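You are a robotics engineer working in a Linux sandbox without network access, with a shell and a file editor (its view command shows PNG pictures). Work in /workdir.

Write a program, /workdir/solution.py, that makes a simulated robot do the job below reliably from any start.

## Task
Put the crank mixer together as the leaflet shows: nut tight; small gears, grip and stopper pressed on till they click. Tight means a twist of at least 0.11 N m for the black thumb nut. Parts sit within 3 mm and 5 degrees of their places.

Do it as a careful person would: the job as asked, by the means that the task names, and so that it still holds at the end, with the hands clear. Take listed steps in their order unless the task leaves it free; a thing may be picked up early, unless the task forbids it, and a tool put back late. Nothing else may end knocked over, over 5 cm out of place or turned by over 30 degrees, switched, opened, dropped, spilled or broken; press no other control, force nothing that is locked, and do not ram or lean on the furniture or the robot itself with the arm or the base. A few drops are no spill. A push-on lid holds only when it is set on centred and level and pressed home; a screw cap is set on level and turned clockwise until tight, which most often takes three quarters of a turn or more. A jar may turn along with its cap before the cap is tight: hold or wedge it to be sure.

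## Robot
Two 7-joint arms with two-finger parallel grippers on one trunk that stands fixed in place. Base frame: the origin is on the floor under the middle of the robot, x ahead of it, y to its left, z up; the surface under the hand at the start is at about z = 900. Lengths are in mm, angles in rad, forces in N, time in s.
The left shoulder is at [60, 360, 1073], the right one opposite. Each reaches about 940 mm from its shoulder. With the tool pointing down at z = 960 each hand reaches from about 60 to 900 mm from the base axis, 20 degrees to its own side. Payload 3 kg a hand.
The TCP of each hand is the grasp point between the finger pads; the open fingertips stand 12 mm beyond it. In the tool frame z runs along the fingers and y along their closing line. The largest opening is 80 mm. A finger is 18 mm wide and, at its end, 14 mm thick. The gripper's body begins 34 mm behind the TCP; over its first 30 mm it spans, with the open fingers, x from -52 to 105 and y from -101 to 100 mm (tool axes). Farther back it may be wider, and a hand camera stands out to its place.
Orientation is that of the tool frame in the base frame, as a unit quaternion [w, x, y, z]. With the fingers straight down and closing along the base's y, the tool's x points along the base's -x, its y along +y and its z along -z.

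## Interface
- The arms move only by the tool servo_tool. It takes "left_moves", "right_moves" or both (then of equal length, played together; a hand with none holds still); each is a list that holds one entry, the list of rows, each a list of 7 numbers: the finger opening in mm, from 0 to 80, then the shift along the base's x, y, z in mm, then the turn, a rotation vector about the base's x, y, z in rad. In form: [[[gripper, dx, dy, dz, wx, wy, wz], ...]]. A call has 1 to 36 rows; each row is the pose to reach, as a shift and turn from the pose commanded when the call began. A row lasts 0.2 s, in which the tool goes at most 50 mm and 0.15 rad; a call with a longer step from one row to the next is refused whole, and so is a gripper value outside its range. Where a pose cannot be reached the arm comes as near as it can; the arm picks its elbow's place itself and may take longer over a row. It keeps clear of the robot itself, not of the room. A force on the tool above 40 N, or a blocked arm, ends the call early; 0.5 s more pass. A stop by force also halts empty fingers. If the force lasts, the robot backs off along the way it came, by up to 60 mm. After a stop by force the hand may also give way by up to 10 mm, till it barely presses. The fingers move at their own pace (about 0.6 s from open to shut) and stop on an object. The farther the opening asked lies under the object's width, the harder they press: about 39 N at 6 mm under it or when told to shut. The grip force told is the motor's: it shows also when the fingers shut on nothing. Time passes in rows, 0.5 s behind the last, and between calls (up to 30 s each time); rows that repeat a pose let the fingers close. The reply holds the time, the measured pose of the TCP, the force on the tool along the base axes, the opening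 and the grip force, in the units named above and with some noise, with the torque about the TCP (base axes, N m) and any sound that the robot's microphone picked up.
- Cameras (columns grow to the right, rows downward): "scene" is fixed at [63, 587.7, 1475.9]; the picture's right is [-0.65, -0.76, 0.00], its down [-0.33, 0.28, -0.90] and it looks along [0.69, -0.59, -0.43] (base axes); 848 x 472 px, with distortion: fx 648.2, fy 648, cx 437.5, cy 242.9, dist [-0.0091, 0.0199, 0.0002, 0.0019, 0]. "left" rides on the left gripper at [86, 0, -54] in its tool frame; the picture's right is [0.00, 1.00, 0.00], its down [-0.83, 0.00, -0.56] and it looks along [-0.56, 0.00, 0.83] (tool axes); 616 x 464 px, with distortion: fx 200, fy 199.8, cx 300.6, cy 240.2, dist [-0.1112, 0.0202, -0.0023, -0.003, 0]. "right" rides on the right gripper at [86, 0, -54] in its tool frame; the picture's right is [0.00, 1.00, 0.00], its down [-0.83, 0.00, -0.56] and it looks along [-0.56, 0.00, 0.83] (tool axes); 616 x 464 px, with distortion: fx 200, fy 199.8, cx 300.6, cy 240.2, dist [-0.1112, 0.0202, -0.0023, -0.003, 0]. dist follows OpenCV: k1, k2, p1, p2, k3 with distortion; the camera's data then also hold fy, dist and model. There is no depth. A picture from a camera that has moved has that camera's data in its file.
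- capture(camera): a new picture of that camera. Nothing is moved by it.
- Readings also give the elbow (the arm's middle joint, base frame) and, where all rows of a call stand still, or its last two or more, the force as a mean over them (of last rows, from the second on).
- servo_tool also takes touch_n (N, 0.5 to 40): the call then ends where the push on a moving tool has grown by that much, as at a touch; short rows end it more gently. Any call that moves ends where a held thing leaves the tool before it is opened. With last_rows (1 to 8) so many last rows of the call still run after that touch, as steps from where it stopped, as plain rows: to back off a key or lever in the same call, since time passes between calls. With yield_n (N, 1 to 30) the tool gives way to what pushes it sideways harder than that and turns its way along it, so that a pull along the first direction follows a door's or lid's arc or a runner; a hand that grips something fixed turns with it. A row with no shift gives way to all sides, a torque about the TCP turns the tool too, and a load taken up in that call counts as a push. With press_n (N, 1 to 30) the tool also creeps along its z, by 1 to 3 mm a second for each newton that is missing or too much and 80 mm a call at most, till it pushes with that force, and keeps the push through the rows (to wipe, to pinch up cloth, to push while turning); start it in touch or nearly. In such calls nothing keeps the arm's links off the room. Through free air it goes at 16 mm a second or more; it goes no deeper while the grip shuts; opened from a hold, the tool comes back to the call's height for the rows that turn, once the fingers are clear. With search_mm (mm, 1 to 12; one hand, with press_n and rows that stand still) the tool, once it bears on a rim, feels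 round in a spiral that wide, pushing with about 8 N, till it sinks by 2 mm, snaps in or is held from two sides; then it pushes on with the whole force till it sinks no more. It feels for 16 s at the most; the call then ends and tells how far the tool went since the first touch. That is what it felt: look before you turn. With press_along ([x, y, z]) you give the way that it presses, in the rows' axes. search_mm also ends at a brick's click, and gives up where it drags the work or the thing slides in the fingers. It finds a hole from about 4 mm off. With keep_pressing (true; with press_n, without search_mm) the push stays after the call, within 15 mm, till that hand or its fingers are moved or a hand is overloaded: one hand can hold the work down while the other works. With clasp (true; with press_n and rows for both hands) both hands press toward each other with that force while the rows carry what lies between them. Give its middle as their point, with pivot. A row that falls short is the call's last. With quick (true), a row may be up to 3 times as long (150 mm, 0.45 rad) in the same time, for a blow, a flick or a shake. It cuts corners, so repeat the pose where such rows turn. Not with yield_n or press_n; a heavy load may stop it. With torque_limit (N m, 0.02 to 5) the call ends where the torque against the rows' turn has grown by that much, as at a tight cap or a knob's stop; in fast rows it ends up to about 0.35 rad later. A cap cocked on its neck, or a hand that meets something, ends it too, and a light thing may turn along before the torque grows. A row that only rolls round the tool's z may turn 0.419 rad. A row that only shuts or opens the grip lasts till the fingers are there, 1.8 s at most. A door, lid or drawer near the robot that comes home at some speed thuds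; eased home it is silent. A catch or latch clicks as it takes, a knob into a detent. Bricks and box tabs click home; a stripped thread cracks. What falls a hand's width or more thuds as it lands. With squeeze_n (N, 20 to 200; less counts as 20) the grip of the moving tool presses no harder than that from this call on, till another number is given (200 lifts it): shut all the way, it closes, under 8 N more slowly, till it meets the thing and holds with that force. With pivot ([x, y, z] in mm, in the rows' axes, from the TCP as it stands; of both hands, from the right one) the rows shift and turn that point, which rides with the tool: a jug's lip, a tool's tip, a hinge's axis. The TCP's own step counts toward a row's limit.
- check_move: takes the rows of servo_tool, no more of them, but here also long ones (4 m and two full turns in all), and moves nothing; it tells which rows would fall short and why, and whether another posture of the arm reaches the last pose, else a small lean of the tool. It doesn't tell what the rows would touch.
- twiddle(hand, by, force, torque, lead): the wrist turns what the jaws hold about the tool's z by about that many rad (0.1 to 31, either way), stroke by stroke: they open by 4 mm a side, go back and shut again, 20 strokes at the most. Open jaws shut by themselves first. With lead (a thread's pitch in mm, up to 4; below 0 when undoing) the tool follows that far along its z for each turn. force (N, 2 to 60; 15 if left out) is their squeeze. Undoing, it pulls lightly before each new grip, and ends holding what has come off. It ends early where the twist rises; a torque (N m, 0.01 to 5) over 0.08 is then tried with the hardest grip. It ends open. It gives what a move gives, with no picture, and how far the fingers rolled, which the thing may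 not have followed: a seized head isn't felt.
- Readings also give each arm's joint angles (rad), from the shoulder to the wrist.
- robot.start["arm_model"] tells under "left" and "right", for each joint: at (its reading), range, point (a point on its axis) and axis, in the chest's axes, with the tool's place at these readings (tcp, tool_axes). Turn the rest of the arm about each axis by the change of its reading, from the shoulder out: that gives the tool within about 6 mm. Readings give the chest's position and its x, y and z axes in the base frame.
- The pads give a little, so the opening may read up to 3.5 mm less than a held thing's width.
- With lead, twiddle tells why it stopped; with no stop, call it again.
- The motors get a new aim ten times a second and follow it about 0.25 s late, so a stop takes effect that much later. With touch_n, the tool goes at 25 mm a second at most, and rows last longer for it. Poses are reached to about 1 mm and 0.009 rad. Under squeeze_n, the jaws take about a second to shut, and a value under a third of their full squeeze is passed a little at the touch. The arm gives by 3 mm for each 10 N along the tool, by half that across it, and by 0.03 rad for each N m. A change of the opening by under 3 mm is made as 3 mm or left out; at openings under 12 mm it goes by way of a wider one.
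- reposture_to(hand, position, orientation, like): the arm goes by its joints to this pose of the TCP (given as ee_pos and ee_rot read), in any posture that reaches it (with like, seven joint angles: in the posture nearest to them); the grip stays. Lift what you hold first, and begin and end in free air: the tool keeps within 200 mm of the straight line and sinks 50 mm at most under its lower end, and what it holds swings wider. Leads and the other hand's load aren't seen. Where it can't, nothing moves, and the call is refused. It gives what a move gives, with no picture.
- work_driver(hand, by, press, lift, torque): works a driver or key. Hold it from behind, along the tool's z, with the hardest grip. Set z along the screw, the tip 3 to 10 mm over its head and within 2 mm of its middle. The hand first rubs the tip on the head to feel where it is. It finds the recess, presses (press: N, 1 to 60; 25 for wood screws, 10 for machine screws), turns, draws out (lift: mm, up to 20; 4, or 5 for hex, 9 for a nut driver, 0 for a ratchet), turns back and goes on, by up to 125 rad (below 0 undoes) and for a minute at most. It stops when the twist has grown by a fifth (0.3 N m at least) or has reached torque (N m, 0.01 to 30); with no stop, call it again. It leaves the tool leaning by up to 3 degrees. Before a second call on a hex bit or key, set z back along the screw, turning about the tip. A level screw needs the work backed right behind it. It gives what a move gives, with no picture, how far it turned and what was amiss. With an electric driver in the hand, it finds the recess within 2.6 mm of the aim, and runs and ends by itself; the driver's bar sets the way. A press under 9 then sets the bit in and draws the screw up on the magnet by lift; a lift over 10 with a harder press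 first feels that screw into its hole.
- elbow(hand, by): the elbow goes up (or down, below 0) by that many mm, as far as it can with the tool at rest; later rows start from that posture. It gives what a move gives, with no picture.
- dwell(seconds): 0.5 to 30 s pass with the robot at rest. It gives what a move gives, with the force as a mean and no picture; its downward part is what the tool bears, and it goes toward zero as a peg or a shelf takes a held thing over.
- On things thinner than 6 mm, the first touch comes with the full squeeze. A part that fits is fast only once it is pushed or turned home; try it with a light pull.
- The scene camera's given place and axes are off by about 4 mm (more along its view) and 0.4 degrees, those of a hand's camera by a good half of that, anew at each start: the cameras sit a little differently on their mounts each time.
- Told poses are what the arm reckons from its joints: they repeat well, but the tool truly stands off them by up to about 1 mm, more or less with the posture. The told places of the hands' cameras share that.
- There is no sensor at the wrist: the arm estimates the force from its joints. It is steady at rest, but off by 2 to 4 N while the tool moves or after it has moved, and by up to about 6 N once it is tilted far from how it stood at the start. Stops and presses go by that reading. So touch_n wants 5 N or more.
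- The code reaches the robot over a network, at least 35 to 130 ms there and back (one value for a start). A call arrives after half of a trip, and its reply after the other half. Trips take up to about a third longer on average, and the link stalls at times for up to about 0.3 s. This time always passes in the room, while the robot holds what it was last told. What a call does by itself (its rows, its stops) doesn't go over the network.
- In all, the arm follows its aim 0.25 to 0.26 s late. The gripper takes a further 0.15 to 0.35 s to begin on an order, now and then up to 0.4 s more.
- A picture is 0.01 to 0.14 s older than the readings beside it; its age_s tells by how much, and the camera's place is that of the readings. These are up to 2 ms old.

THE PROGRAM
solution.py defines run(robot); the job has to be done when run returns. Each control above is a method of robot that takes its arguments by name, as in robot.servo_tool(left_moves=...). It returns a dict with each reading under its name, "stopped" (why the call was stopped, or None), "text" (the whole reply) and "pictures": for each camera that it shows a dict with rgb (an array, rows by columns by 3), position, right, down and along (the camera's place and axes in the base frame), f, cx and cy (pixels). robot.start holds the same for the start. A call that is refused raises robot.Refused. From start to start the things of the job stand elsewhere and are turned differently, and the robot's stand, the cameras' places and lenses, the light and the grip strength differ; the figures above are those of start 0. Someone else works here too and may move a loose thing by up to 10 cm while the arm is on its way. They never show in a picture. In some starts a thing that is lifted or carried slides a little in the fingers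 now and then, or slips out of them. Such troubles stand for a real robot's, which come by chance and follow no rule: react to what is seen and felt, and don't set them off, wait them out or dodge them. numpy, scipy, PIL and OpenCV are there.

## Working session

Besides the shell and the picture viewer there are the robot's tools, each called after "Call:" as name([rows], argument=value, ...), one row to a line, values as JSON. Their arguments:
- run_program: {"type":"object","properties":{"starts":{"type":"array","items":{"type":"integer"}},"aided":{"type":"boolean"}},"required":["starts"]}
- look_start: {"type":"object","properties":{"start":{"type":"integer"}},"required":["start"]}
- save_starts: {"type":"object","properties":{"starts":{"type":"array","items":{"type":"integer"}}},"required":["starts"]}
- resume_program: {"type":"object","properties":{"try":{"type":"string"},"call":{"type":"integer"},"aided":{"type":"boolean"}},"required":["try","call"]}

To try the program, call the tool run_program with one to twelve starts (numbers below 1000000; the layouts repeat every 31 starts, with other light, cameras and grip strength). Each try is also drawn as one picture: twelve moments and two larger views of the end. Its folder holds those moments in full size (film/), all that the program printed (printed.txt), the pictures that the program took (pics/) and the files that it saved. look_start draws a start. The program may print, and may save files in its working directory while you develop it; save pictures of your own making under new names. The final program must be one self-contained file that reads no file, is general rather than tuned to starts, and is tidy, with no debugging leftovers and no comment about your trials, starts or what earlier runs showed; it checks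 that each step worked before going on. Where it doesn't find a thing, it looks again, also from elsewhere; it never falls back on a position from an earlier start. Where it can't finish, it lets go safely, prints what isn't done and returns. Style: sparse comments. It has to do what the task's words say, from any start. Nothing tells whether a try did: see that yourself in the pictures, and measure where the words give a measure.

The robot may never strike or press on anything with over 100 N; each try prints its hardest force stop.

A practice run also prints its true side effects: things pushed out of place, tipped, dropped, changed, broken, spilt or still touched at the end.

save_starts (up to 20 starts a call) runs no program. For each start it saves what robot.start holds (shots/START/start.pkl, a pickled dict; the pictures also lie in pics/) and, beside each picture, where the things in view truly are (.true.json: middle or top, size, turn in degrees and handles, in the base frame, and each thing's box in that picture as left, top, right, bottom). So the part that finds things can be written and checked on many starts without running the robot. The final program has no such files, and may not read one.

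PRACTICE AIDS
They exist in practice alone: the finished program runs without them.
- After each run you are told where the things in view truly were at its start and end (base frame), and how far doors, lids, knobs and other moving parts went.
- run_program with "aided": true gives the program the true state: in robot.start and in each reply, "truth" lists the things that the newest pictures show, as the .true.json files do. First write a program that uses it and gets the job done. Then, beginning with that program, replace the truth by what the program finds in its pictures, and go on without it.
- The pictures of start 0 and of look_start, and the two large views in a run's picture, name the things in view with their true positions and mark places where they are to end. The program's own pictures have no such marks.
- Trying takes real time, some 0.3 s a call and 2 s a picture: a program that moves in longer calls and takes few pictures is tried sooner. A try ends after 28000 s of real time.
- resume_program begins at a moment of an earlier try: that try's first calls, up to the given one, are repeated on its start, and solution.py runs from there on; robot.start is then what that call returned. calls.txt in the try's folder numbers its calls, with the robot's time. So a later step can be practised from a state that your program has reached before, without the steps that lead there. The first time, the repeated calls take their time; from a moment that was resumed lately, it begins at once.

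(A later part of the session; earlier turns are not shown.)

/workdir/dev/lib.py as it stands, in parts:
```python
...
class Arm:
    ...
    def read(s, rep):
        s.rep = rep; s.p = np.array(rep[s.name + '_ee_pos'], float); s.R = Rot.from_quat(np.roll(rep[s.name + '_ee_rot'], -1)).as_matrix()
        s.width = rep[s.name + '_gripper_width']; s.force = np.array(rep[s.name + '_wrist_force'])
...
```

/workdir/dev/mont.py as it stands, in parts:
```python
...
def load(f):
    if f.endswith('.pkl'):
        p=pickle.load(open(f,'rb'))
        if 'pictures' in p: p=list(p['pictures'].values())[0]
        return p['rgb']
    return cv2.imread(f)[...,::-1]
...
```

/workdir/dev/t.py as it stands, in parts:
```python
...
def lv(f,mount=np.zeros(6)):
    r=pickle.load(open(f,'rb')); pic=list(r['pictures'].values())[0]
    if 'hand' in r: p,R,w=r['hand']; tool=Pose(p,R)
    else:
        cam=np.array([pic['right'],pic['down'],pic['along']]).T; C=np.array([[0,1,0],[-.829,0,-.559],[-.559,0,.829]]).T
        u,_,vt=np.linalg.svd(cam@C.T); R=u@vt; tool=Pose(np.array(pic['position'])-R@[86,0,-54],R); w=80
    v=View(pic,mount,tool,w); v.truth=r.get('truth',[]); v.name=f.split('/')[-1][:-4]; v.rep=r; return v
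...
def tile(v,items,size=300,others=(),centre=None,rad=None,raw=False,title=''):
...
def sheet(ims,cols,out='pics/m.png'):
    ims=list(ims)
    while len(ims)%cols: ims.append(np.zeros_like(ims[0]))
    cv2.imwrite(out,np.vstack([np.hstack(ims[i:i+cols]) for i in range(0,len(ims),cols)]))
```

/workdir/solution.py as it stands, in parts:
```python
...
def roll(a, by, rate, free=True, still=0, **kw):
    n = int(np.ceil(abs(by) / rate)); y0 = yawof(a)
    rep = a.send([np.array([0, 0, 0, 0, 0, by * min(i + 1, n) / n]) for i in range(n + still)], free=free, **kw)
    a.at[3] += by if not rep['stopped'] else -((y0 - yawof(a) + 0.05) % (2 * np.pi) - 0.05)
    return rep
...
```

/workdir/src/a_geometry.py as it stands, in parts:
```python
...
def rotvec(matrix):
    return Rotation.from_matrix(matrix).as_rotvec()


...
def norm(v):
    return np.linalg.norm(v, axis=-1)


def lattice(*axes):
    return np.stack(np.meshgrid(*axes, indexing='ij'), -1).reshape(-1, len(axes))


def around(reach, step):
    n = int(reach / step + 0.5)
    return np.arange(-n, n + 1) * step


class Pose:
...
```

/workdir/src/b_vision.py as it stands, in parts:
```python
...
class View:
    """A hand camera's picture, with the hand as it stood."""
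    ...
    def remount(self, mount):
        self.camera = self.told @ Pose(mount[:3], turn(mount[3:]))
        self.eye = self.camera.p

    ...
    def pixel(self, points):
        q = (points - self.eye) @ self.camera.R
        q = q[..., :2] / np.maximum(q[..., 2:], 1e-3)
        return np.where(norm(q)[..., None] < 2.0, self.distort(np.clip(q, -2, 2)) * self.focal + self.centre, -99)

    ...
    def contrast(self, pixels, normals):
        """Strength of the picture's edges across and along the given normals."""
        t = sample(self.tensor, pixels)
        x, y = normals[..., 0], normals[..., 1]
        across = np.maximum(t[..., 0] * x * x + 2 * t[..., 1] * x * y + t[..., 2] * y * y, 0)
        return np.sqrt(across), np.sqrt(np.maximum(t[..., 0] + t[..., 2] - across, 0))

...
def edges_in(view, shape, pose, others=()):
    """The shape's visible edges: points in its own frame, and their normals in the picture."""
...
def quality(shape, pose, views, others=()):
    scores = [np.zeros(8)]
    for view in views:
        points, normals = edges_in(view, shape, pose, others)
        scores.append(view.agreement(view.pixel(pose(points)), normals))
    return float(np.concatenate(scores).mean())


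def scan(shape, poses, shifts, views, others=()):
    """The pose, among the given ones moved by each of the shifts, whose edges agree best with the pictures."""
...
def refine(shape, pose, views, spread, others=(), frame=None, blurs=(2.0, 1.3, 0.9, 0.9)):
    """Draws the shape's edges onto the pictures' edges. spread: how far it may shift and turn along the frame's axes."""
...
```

View /workdir/pics/m.png

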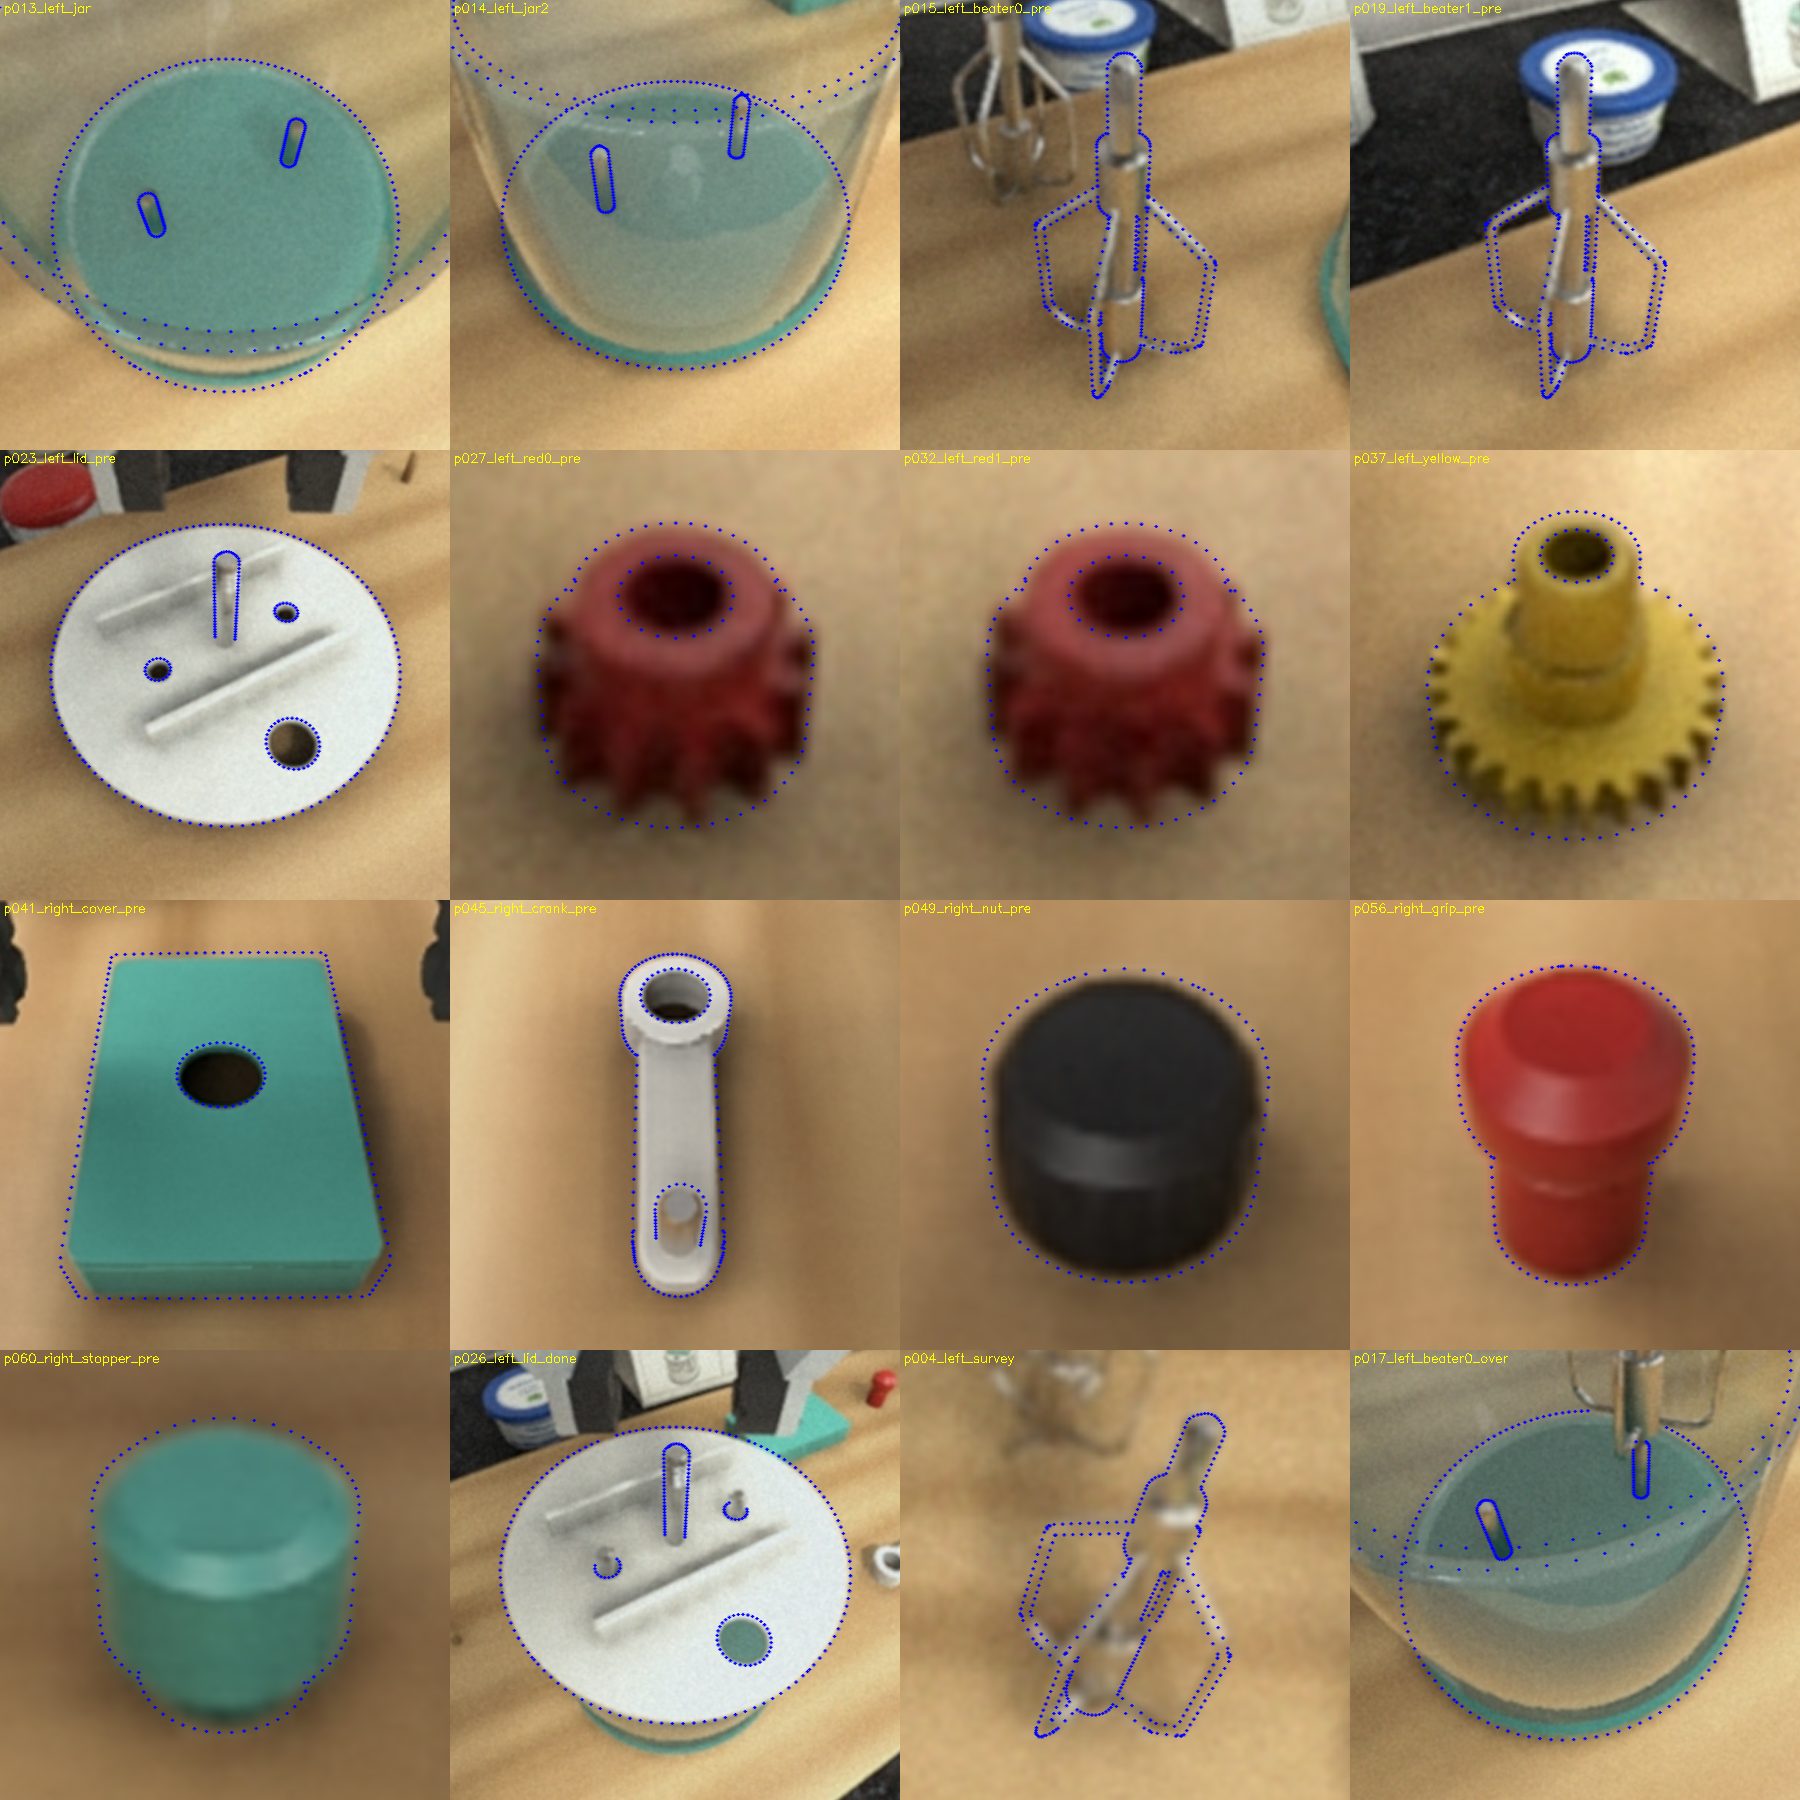

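```bash
cd /workdir; ls runs/007_start27/*.pkl | xargs -n1 basename | tr '\n' ' '; cat > /tmp/a.py <<'E'
exec(open('dev/t.py').read())
fx=pickle.load(open('dev/fix27.pkl','rb')); print(fx)
ims=[]
for f in ['shots/27/start.pkl','shots/7/start.pkl','shots/15/start.pkl']:
    r=pickle.load(open(f,'rb'))
    for h in ('left','right'):
        im=r['pictures'][h]['rgb'][270:430,130:480][::-1,::-1,::-1]
        ims.append(cv2.resize(np.ascontiguousarray(im),None,fx=2.7,fy=2.7,interpolation=cv2.INTER_CUBIC))
for f in sorted(glob.glob('runs/007_start27/*cal_left*'))[:2]:
        im=lv(f).rgb.astype(np.uint8)[270:430,130:480][::-1,::-1,::-1]
        ims.append(cv2.resize(np.ascontiguousarray(im),None,fx=2.7,fy=2.7,interpolation=cv2.INTER_CUBIC))
sheet(ims,2)
E
python /tmp/a.py
```

```text
beater_side.pkl beater_side2.pkl beater_top.pkl cal_left_0.pkl cal_left_1.pkl cal_left_2.pkl cal_left_3.pkl cal_left_4.pkl cal_left_5.pkl cal_left_6.pkl cal_right_0.pkl cal_right_1.pkl cal_right_2.pkl cal_right_3.pkl cal_right_4.pkl cal_right_5.pkl cal_right_6.pkl cover_side.pkl cover_top.pkl crank_side.pkl crank_top.pkl grip_side.pkl grip_top.pkl jar_side.pkl jar_top.pkl lid_side.pkl lid_side2.pkl lid_top.pkl nut_side.pkl nut_top.pkl red_side.pkl red_top.pkl stopper_side.pkl stopper_top.pkl yellow_side.pkl yellow_top.pkl {'left': array([-0.87,  0.05, -3.17, -0.  ,  0.  , -0.  ]), 'right': array([-0.25,  0.16,  3.49, -0.01,  0.  ,  0.  ])}
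```

View /workdir/pics/m.png

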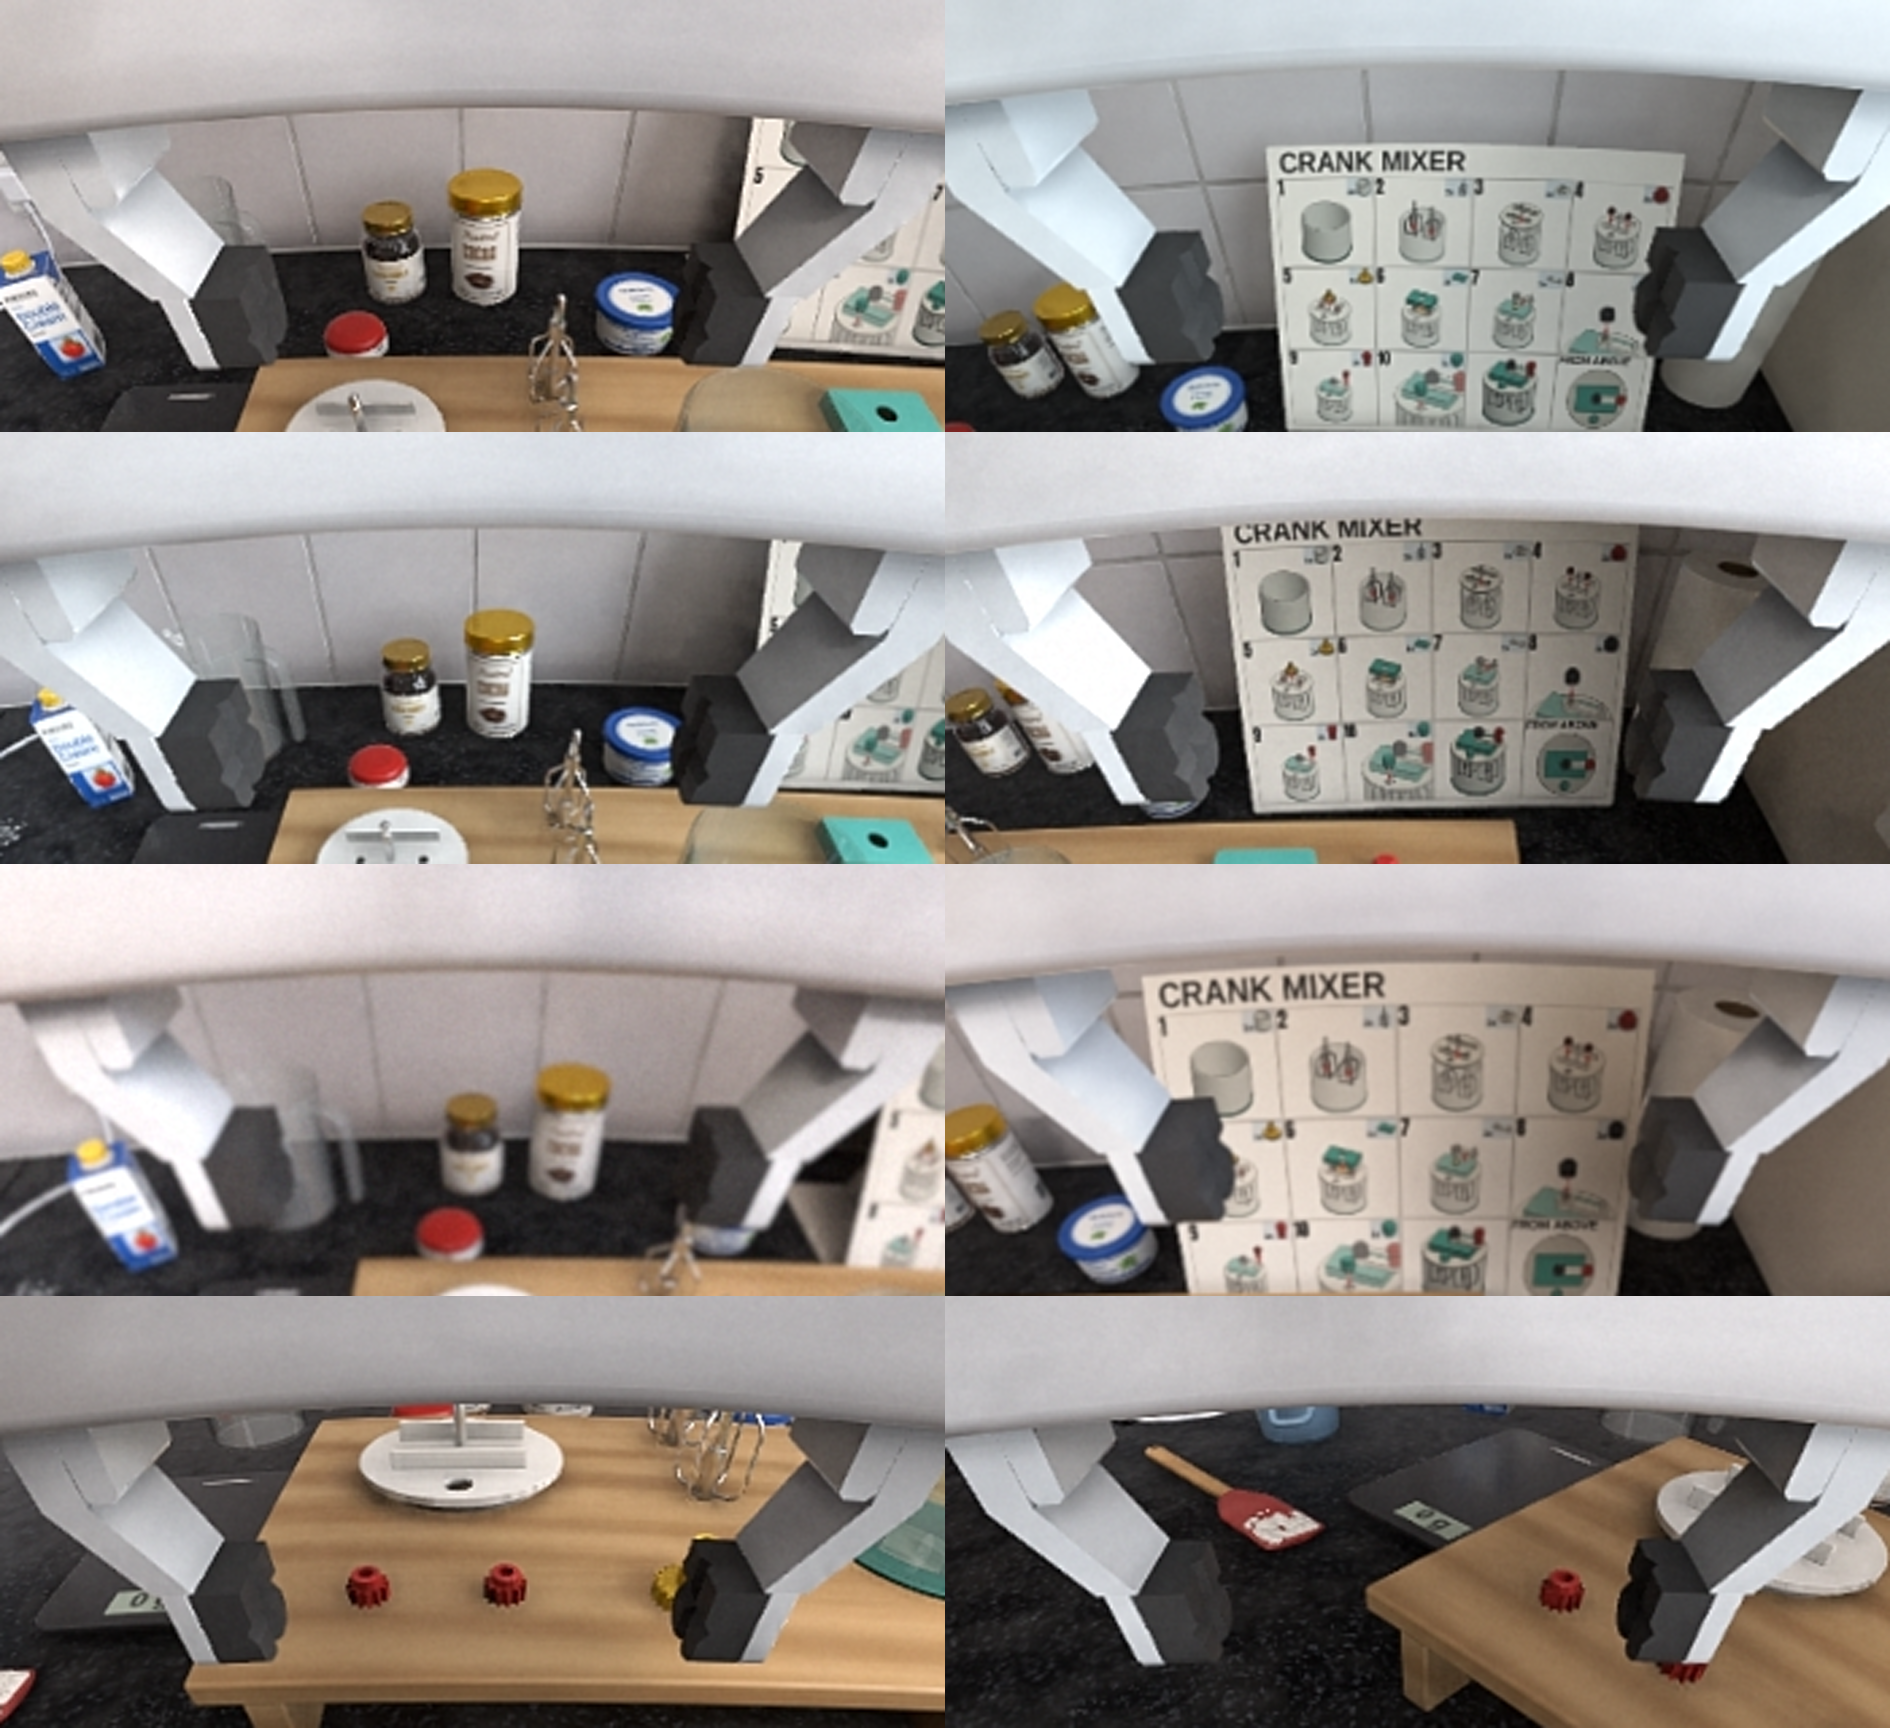

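```bash
cd /workdir; cat > /tmp/a.py <<'E'
exec(open('dev/t.py').read())
fx=pickle.load(open('dev/fix27.pkl','rb'))
ims=[]
for f,h in (('cal_left_0','left'),('cal_right_0','right')):
  v=lv(f'runs/007_start27/{f}.pkl',fx[h])
  for sg in (1,-1):
   for X in (9,-9):
    k=11; ys=np.arange(-5,35,1/k); zs=np.arange(-40,20,1/k); Z,Y=np.meshgrid(zs,ys,indexing='ij')
    P=v.tool(np.stack([np.full_like(Y,X),sg*(40+Y),Z],-1))
    im=cv2.remap(v.rgb,v.pixel(P).astype(np.float32),None,cv2.INTER_CUBIC); im=(255*(np.clip(im,0,255)/255)**0.7).astype(np.uint8)[...,::-1].copy(); ov=im.copy()
    for y in range(-5,35,5): cv2.line(ov,((y+5)*k,0),((y+5)*k,999),(255,0,0),1); cv2.putText(im,str(y),((y+5)*k,655),0,0.4,(0,255,255),1)
    for z in range(-40,20,5): cv2.line(ov,(0,(z+40)*k),(999,(z+40)*k),(255,0,0),1); cv2.putText(im,str(z),(0,(z+40)*k),0,0.4,(0,255,255),1)
    ims.append(cv2.addWeighted(im,.6,ov,.4,0))
sheet(ims,4)
E
python /tmp/a.py
```

```text
(no output)
```

View /workdir/pics/m.png

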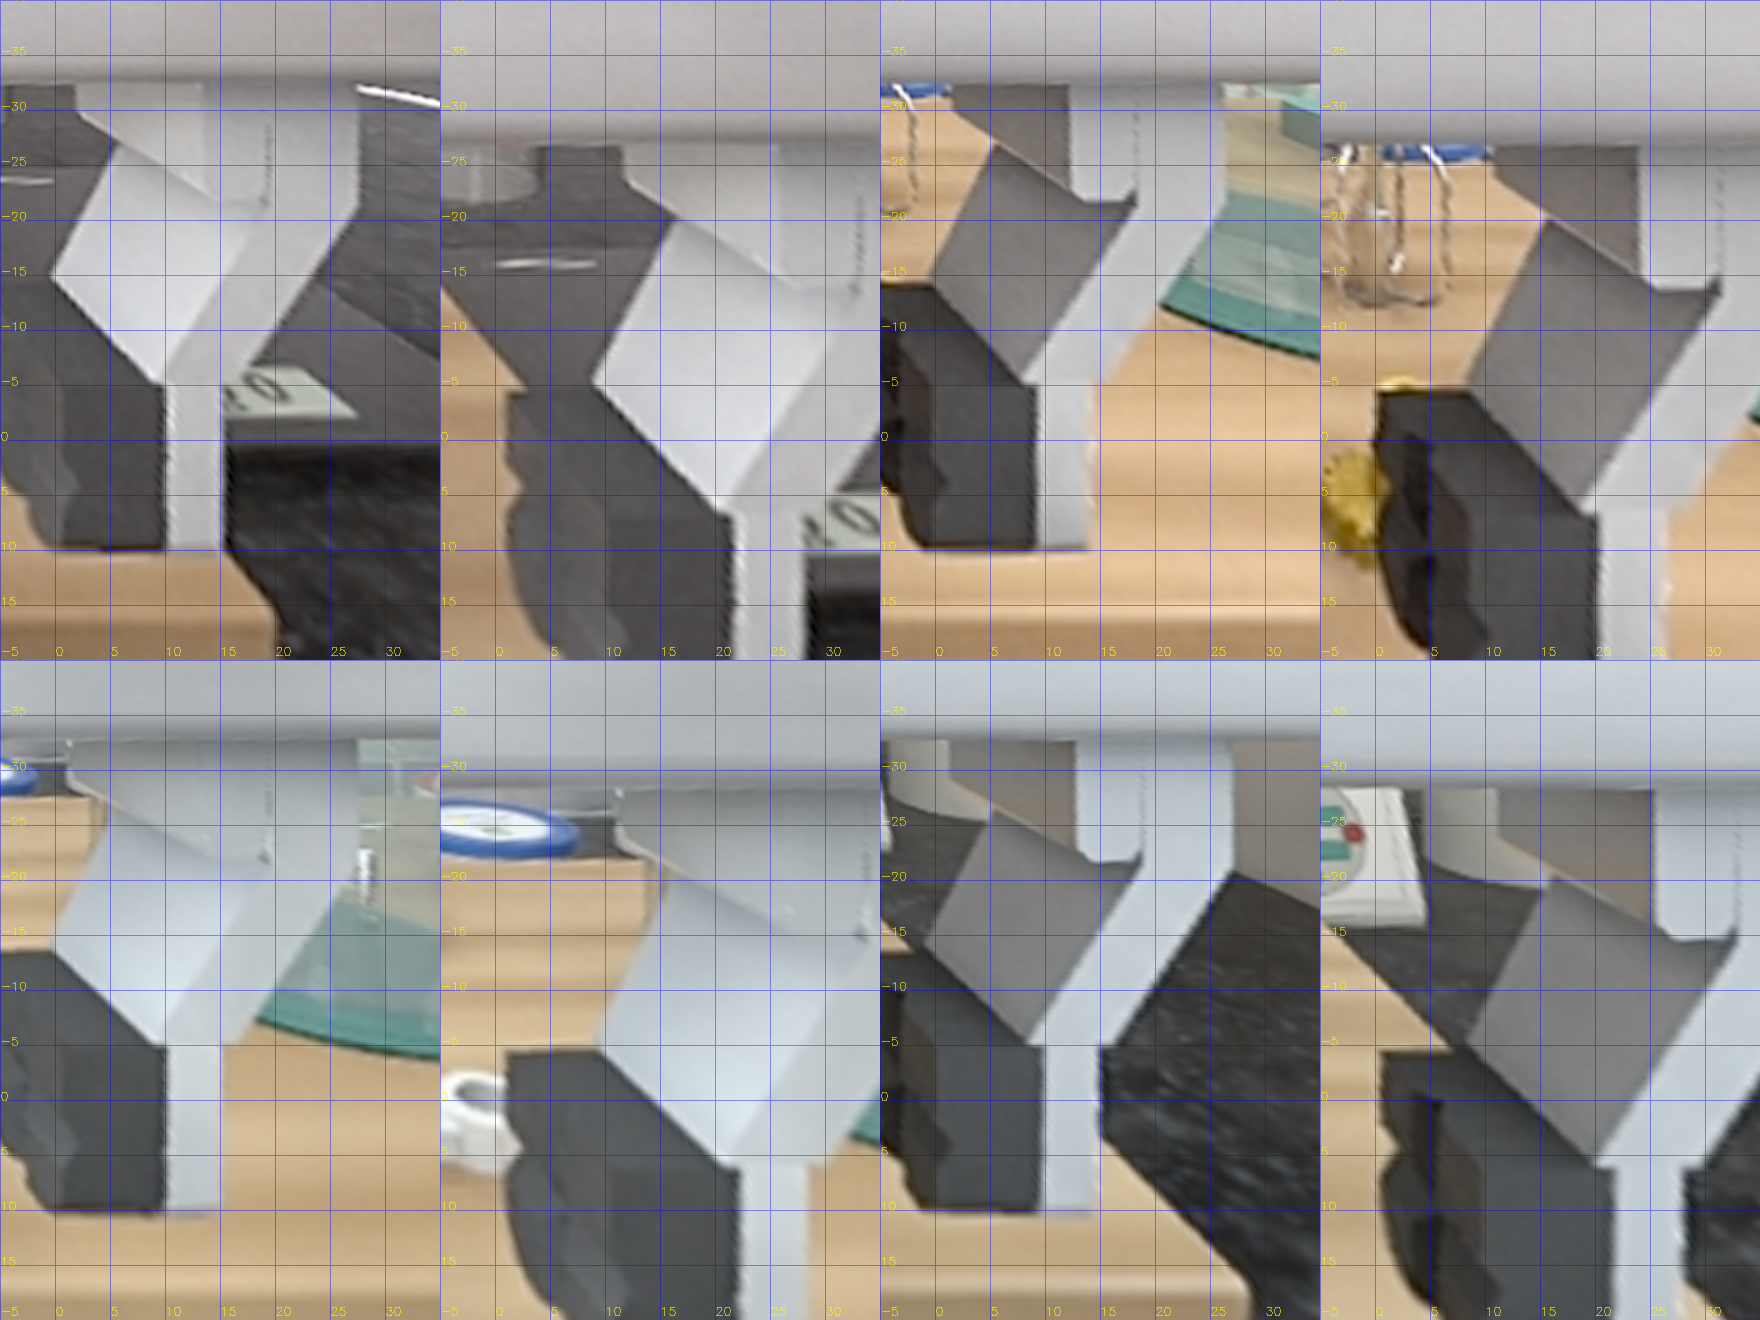

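```bash
cd /workdir; cat > /tmp/a.py <<'E'
exec(open('dev/t.py').read())
SEG=np.array([[9,9.7,-3.5, 9,9.7,8.5],[9,14.7,-3.5, 9,14.7,8.5],[9,2,10, 9,13.5,10],[8,9,-4.8, -8,9,-4.8],[-9,2,-4.5,-9,7.5,-4.5],
 [9,17.3,-6.5, 9,26,-20],[9,27,-23, 9,27,-31],[-9,9.7,-6,-9,15.5,-17]],float)
def marks(SEG,w):
    out=[];ids=[]
    for sg in (1,-1):
        for i,s in enumerate(SEG):
            a,b=[(q+[0,w/2,0])*[1,sg,1] for q in (s[:3],s[3:])]; n=int(norm(b-a))
            out+=[np.r_[a+(b-a)*(m+.5)/n,(b-a)/norm(b-a)] for m in range(n)]; ids+=[i]*n
    return np.array(out),np.array(ids)
class Marks:
    def __init__(s,m): s.m=m; s.corners=m[:,:3]
    def outline(s,eye): return s.m[:,:3],s.m[:,3:]
def cal(v,SEG,w=80):
    v.remount(np.zeros(6)); v.hand=[]; m,ids=marks(SEG,w); S=Marks(m)
    sh=lattice(around(2,.7),around(2,.7),around(6,1))@v.told.R.T
    P=scan(S,[v.tool],sh,[v]); P0=P
    sp=[.8,.8,3,.004,.004,.004]
    P=refine(S,P,[v],sp,frame=v.told)
    cam=v.tool@P.inv()@v.told; d=v.told.inv()@cam
    pts,n=edges_in(v,S,P); off=around(2.5,.1); a,_=v.contrast(v.pixel(P(pts))[:,None]+off[:,None]*n[:,None],n[:,None])
    sc=np.array([((v.pixel(P(pts+0.1*e))-v.pixel(P(pts)))*n).sum(1)/.1 for e in np.eye(3)]).T
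    sc[len(sc)//2:,1]*=-1
    res=[]
    for i in range(len(SEG)):
        k=(ids==i)&(a.max(1)>0.04); ax=1 if abs(SEG[i,2]-SEG[i,5])>1 else 2
        res.append(np.median(off[a[k].argmax(1)]/sc[k,ax]) if k.sum()>3 else np.nan)
    return np.r_[d.p,rotvec(d.R)],res,quality(S,P,[v]),S,P
V=[]
for n in range(34):
    r=pickle.load(open(f'shots/{n}/start.pkl','rb'))
    for h in ('left','right'):
        V.append(View(r['pictures'][h],np.zeros(6),Pose(r[h+'_ee_pos'],Rotation.from_quat(np.roll(r[h+'_ee_rot'],-1)).as_matrix()),80)); V[-1].name=f'{n}{h}'
if __name__=='__main__':
  for it in range(4):
    O=[cal(v,SEG) for v in V]; Mo=np.array([o[0] for o in O]); Rs=np.array([o[1] for o in O])
    print('mean',Mo.mean(0)*[1,1,1,57,57,57],'std',Mo.std(0)*[1,1,1,57,57,57]); print(' res',np.nanmedian(Rs,0),np.nanstd(Rs,0))
    if it<3:
      for i,r in enumerate(np.nanmedian(Rs,0)):
        ax=1 if abs(SEG[i,2]-SEG[i,5])>1 else 2; SEG[i,[ax,ax+3]]+=r
  print(SEG); pickle.dump(SEG,open('dev/seg.pkl','wb'))
  for v,o in zip(V,O): print(v.name,o[0]*[1,1,1,57,57,57],round(o[2],2))
  F=sorted(glob.glob('runs/011_start0/p*.pkl'))
  for f in F[:12]+sorted(glob.glob('runs/007_start27/cal*_[0-3].pkl')): o=cal(lv(f),SEG); print(f[-18:],o[0]*[1,1,1,57,57,57],round(o[2],2))
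  sheet([tile(v,[(o[3],o[4])],600,centre=(305,345),rad=150)[150:450] for v,o in list(zip(V,O))[:12]],3)
E
cp /tmp/a.py dev/fingercal.py; python /tmp/a.py
```

```text
mean [ 0.05 -0.34 -0.49  0.02 -0.01  0.02] std [1.33 1.39 2.92 0.05 0.08 0.11]
 res [-0.01  0.28  0.34  0.13 -0.21  0.    0.14 -1.11] [0.11 0.11 0.22 0.06 0.19 0.12 0.16 0.26]
mean [ 0.11 -0.43 -0.71  0.02  0.    0.03] std [1.26 1.38 2.66 0.05 0.07 0.11]
 res [-0.03  0.    0.05  0.   -0.03  0.    0.02  0.  ] [0.1  0.11 0.2  0.06 0.16 0.11 0.15 0.2 ]
mean [ 0.11 -0.44 -0.7   0.01  0.    0.03] std [1.26 1.38 2.66 0.05 0.07 0.11]
 res [0. 0. 0. 0. 0. 0. 0. 0.] [0.1  0.11 0.2  0.06 0.16 0.1  0.15 0.2 ]
mean [ 0.11 -0.44 -0.7   0.01  0.    0.03] std [1.26 1.38 2.66 0.05 0.07 0.11]
 res [0. 0. 0. 0. 0. 0. 0. 0.] [0.1  0.11 0.2  0.06 0.16 0.1  0.15 0.2 ]
[[  9.     9.66  -3.5    9.     9.66   8.5 ]
 [  9.    14.98  -3.5    9.    14.98   8.5 ]
 [  9.     2.    10.38   9.    13.5   10.38]
 [  8.     9.    -4.67  -8.     9.    -4.67]
 [ -9.     2.    -4.73  -9.     7.5   -4.73]
 [  9.    17.3   -6.5    9.    26.   -20.  ]
 [  9.    27.17 -23.     9.    27.17 -31.  ]
 [ -9.     8.59  -6.    -9.    14.39 -17.  ]]
0left [ 1.46 -2.03  1.67  0.01 -0.03 -0.06] 0.52
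0right [ 2.88  1.38 -0.68  0.06  0.26  0.23] 0.68
1left [ 2.02  0.91 -2.69 -0.01 -0.02  0.04] 0.53
1right [ 0.76 -0.71 -2.    0.01 -0.03 -0.15] 0.69
2left [-0.72 -2.43 -3.11  0.04  0.06  0.21] 0.56
2right [2.21 1.54 0.91 0.07 0.06 0.12] 0.69
3left [ 0.28  2.32 -5.02  0.03  0.1   0.17] 0.63
3right [-0.56 -0.92 -1.44  0.01 -0.   -0.01] 0.73
4left [ 0.55  1.08 -1.6  -0.03 -0.02  0.12] 0.56
4right [-1.38  0.89  5.05 -0.08 -0.07 -0.07] 0.66
5left [ 0.88 -1.32  4.01  0.02  0.05  0.11] 0.64
5right [-1.45 -1.6  -4.18  0.01 -0.01  0.01] 0.69
6left [-0.03 -1.52 -1.53  0.    0.06  0.19] 0.65
6right [-0.52 -1.34 -0.45 -0.07  0.08  0.15] 0.7
7left [-1.33  1.31 -1.03  0.13  0.02 -0.14] 0.34
7right [-0.78  0.91  3.1   0.01 -0.    0.03] 0.68
8left [-0.87 -0.03 -1.02  0.04 -0.09 -0.09] 0.53
8right [ 1.62 -1.08 -2.4  -0.05  0.07  0.09] 0.66
9left [-0.11 -2.03 -1.44  0.06 -0.09 -0.06] 0.68
9right [ 0.73  1.39  3.86  0.03 -0.09 -0.26] 0.7
10left [ 0.98 -1.93  0.39  0.01  0.04  0.02] 0.59
10right [-1.97  2.01  0.58  0.01  0.04  0.  ] 0.7
11left [ 2.28 -3.15 -1.01  0.05  0.   -0.01] 0.56
11right [-1.41 -0.55  0.61 -0.03  0.03  0.11] 0.66
12left [ 2.45 -2.34 -0.8  -0.02  0.   -0.11] 0.49
12right [-0.89  0.77 -4.2   0.07 -0.04 -0.08] 0.69
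13left [ 0.09  2.06 -2.24  0.1   0.01  0.08] 0.65
13right [-0.94 -2.8   2.47 -0.06  0.   -0.07] 0.4
14left [-0.16 -1.32 -0.5  -0.   -0.    0.19] 0.63
14right [-0.64 -0.62  2.43  0.03  0.02  0.04] 0.69
15left [ 0.09 -1.79 -4.56 -0.08 -0.04 -0.11] 0.59
15right [ 1.11 -1.78 -0.93 -0.01 -0.06 -0.03] 0.69
16left [-0.84 -0.51 -1.52  0.09 -0.09 -0.02] 0.54
16right [-0.21  0.16 -8.69  0.02 -0.03 -0.06] 0.71
17left [-0.78 -1.51 -3.18  0.02 -0.05 -0.04] 0.6
17right [-0.6  -2.59 -2.46  0.09 -0.   -0.09] 0.66
18left [ 0.6  -1.23 -1.65 -0.02 -0.08 -0.09] 0.63
18right [-0.2  -0.05 -0.03 -0.01 -0.07 -0.1 ] 0.68
19left [-0.56  0.06 -0.95 -0.02  0.02  0.02] 0.54
19right [-1.24  0.07 -0.4  -0.04  0.03  0.09] 0.7
20left [ 1.55  0.34 -2.25 -0.01 -0.03 -0.06] 0.55
20right [ 0.1  -1.43  0.94  0.05  0.05  0.02] 0.64
21left [ 0.67 -2.04  2.64  0.   -0.03  0.06] 0.61
21right [-1.43 -2.6   0.52  0.06 -0.07 -0.14] 0.68
22left [-0.8  -0.02 -6.86 -0.06 -0.02  0.11] 0.6
22right [ 1.28 -1.83 -1.49  0.12 -0.05  0.08] 0.39
23left [-0.64  0.34 -1.21 -0.01  0.06  0.24] 0.58
23right [-1.66 -2.49 -1.67  0.03 -0.    0.1 ] 0.66
24left [ 0.68 -0.44 -1.57 -0.03  0.04  0.21] 0.51
24right [1.89 2.51 0.38 0.04 0.05 0.14] 0.67
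25left [ 2.02 -0.45 -3.83  0.   -0.09 -0.19] 0.59
25right [ 0.56  0.89 -0.4  -0.05 -0.05 -0.03] 0.66
26left [0.99 0.22 0.66 0.04 0.08 0.15] 0.55
26right [ 0.08 -0.33 -4.6  -0.03  0.12  0.14] 0.67
27left [-1.47 -0.85 -3.06 -0.01 -0.02  0.03] 0.59
27right [ 0.25  0.22  4.04 -0.05  0.09  0.13] 0.7
28left [-0.75 -2.    1.94 -0.03  0.04  0.11] 0.63
28right [-0.14  0.67  0.26  0.07 -0.04 -0.01] 0.69
29left [-1.98  0.91  5.94 -0.06  0.01  0.03] 0.56
29right [-1.16  0.8  -0.52  0.06  0.14  0.27] 0.69
30left [ 0.53 -2.33  0.64 -0.03 -0.07  0.01] 0.59
30right [ 2.27  0.25  1.31 -0.03  0.03 -0.01] 0.72
31left [ 1.37 -0.2  -1.3   0.01  0.09  0.17] 0.5
31right [ 1.1  -0.93 -0.52 -0.01 -0.06 -0.01] 0.67
32left [ 1.99  0.03  1.48 -0.   -0.01  0.08] 0.62
32right [ 1.18  0.25  3.53 -0.01 -0.02  0.08] 0.67
33left [-2.85  0.9  -3.52  0.04 -0.12  0.14] 0.57
33right [-0.81  0.03 -2.27  0.01 -0.06 -0.14] 0.69
/p000_left_cal.pkl [ 1.28 -1.98  1.93  0.02 -0.08 -0.13] 0.52
/p001_left_cal.pkl [ 1.52 -1.9   1.59  0.09 -0.03 -0.08] 0.69
/p002_left_cal.pkl [ 0.78 -1.76  1.82  0.01 -0.03 -0.21] 0.63
/p003_left_cal.pkl [ 0.85 -1.88  1.25 -0.03 -0.03 -0.13] 0.5
04_left_survey.pkl [ 1.31 -1.41  1.77 -0.   -0.04 -0.07] 0.55
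p005_right_cal.pkl [ 3.1   1.4  -0.04  0.04  0.27  0.24] 0.59
p006_right_cal.pkl [ 2.48  1.5  -0.79  0.07  0.16  0.28] 0.75
p007_right_cal.pkl [ 2.98  1.71 -0.68  0.07  0.29  0.22] 0.77
p008_right_cal.pkl [2.8  1.52 0.17 0.03 0.24 0.28] 0.58
9_right_survey.pkl [ 1.46  0.17 -5.24  0.12  0.11  0.37] 0.43
/p010_left_jar.pkl [ 0.81 -1.58  1.8   0.11 -0.07 -0.12] 0.62
p011_left_jar2.pkl [ 0.82 -1.9   1.91 -0.01 -0.05 -0.15] 0.66
t27/cal_left_0.pkl [-1.14  0.09 -3.46 -0.05  0.02 -0.02] 0.65
t27/cal_left_1.pkl [-1.16  0.17 -3.36 -0.03  0.04 -0.01] 0.68
t27/cal_left_2.pkl [-0.92  0.02 -3.45 -0.07 -0.04 -0.  ] 0.59
t27/cal_left_3.pkl [-1.12  0.15 -3.43 -0.06  0.04  0.01] 0.75
27/cal_right_0.pkl [-0.08  0.65  3.42 -0.08  0.05  0.17] 0.64
27/cal_right_1.pkl [-0.09  0.72  3.47 -0.06  0.03  0.18] 0.71
27/cal_right_2.pkl [-0.13  0.59  3.42 -0.08  0.09  0.17] 0.68
27/cal_right_3.pkl [-0.09  0.72  3.43 -0.08  0.05  0.17] 0.75
```

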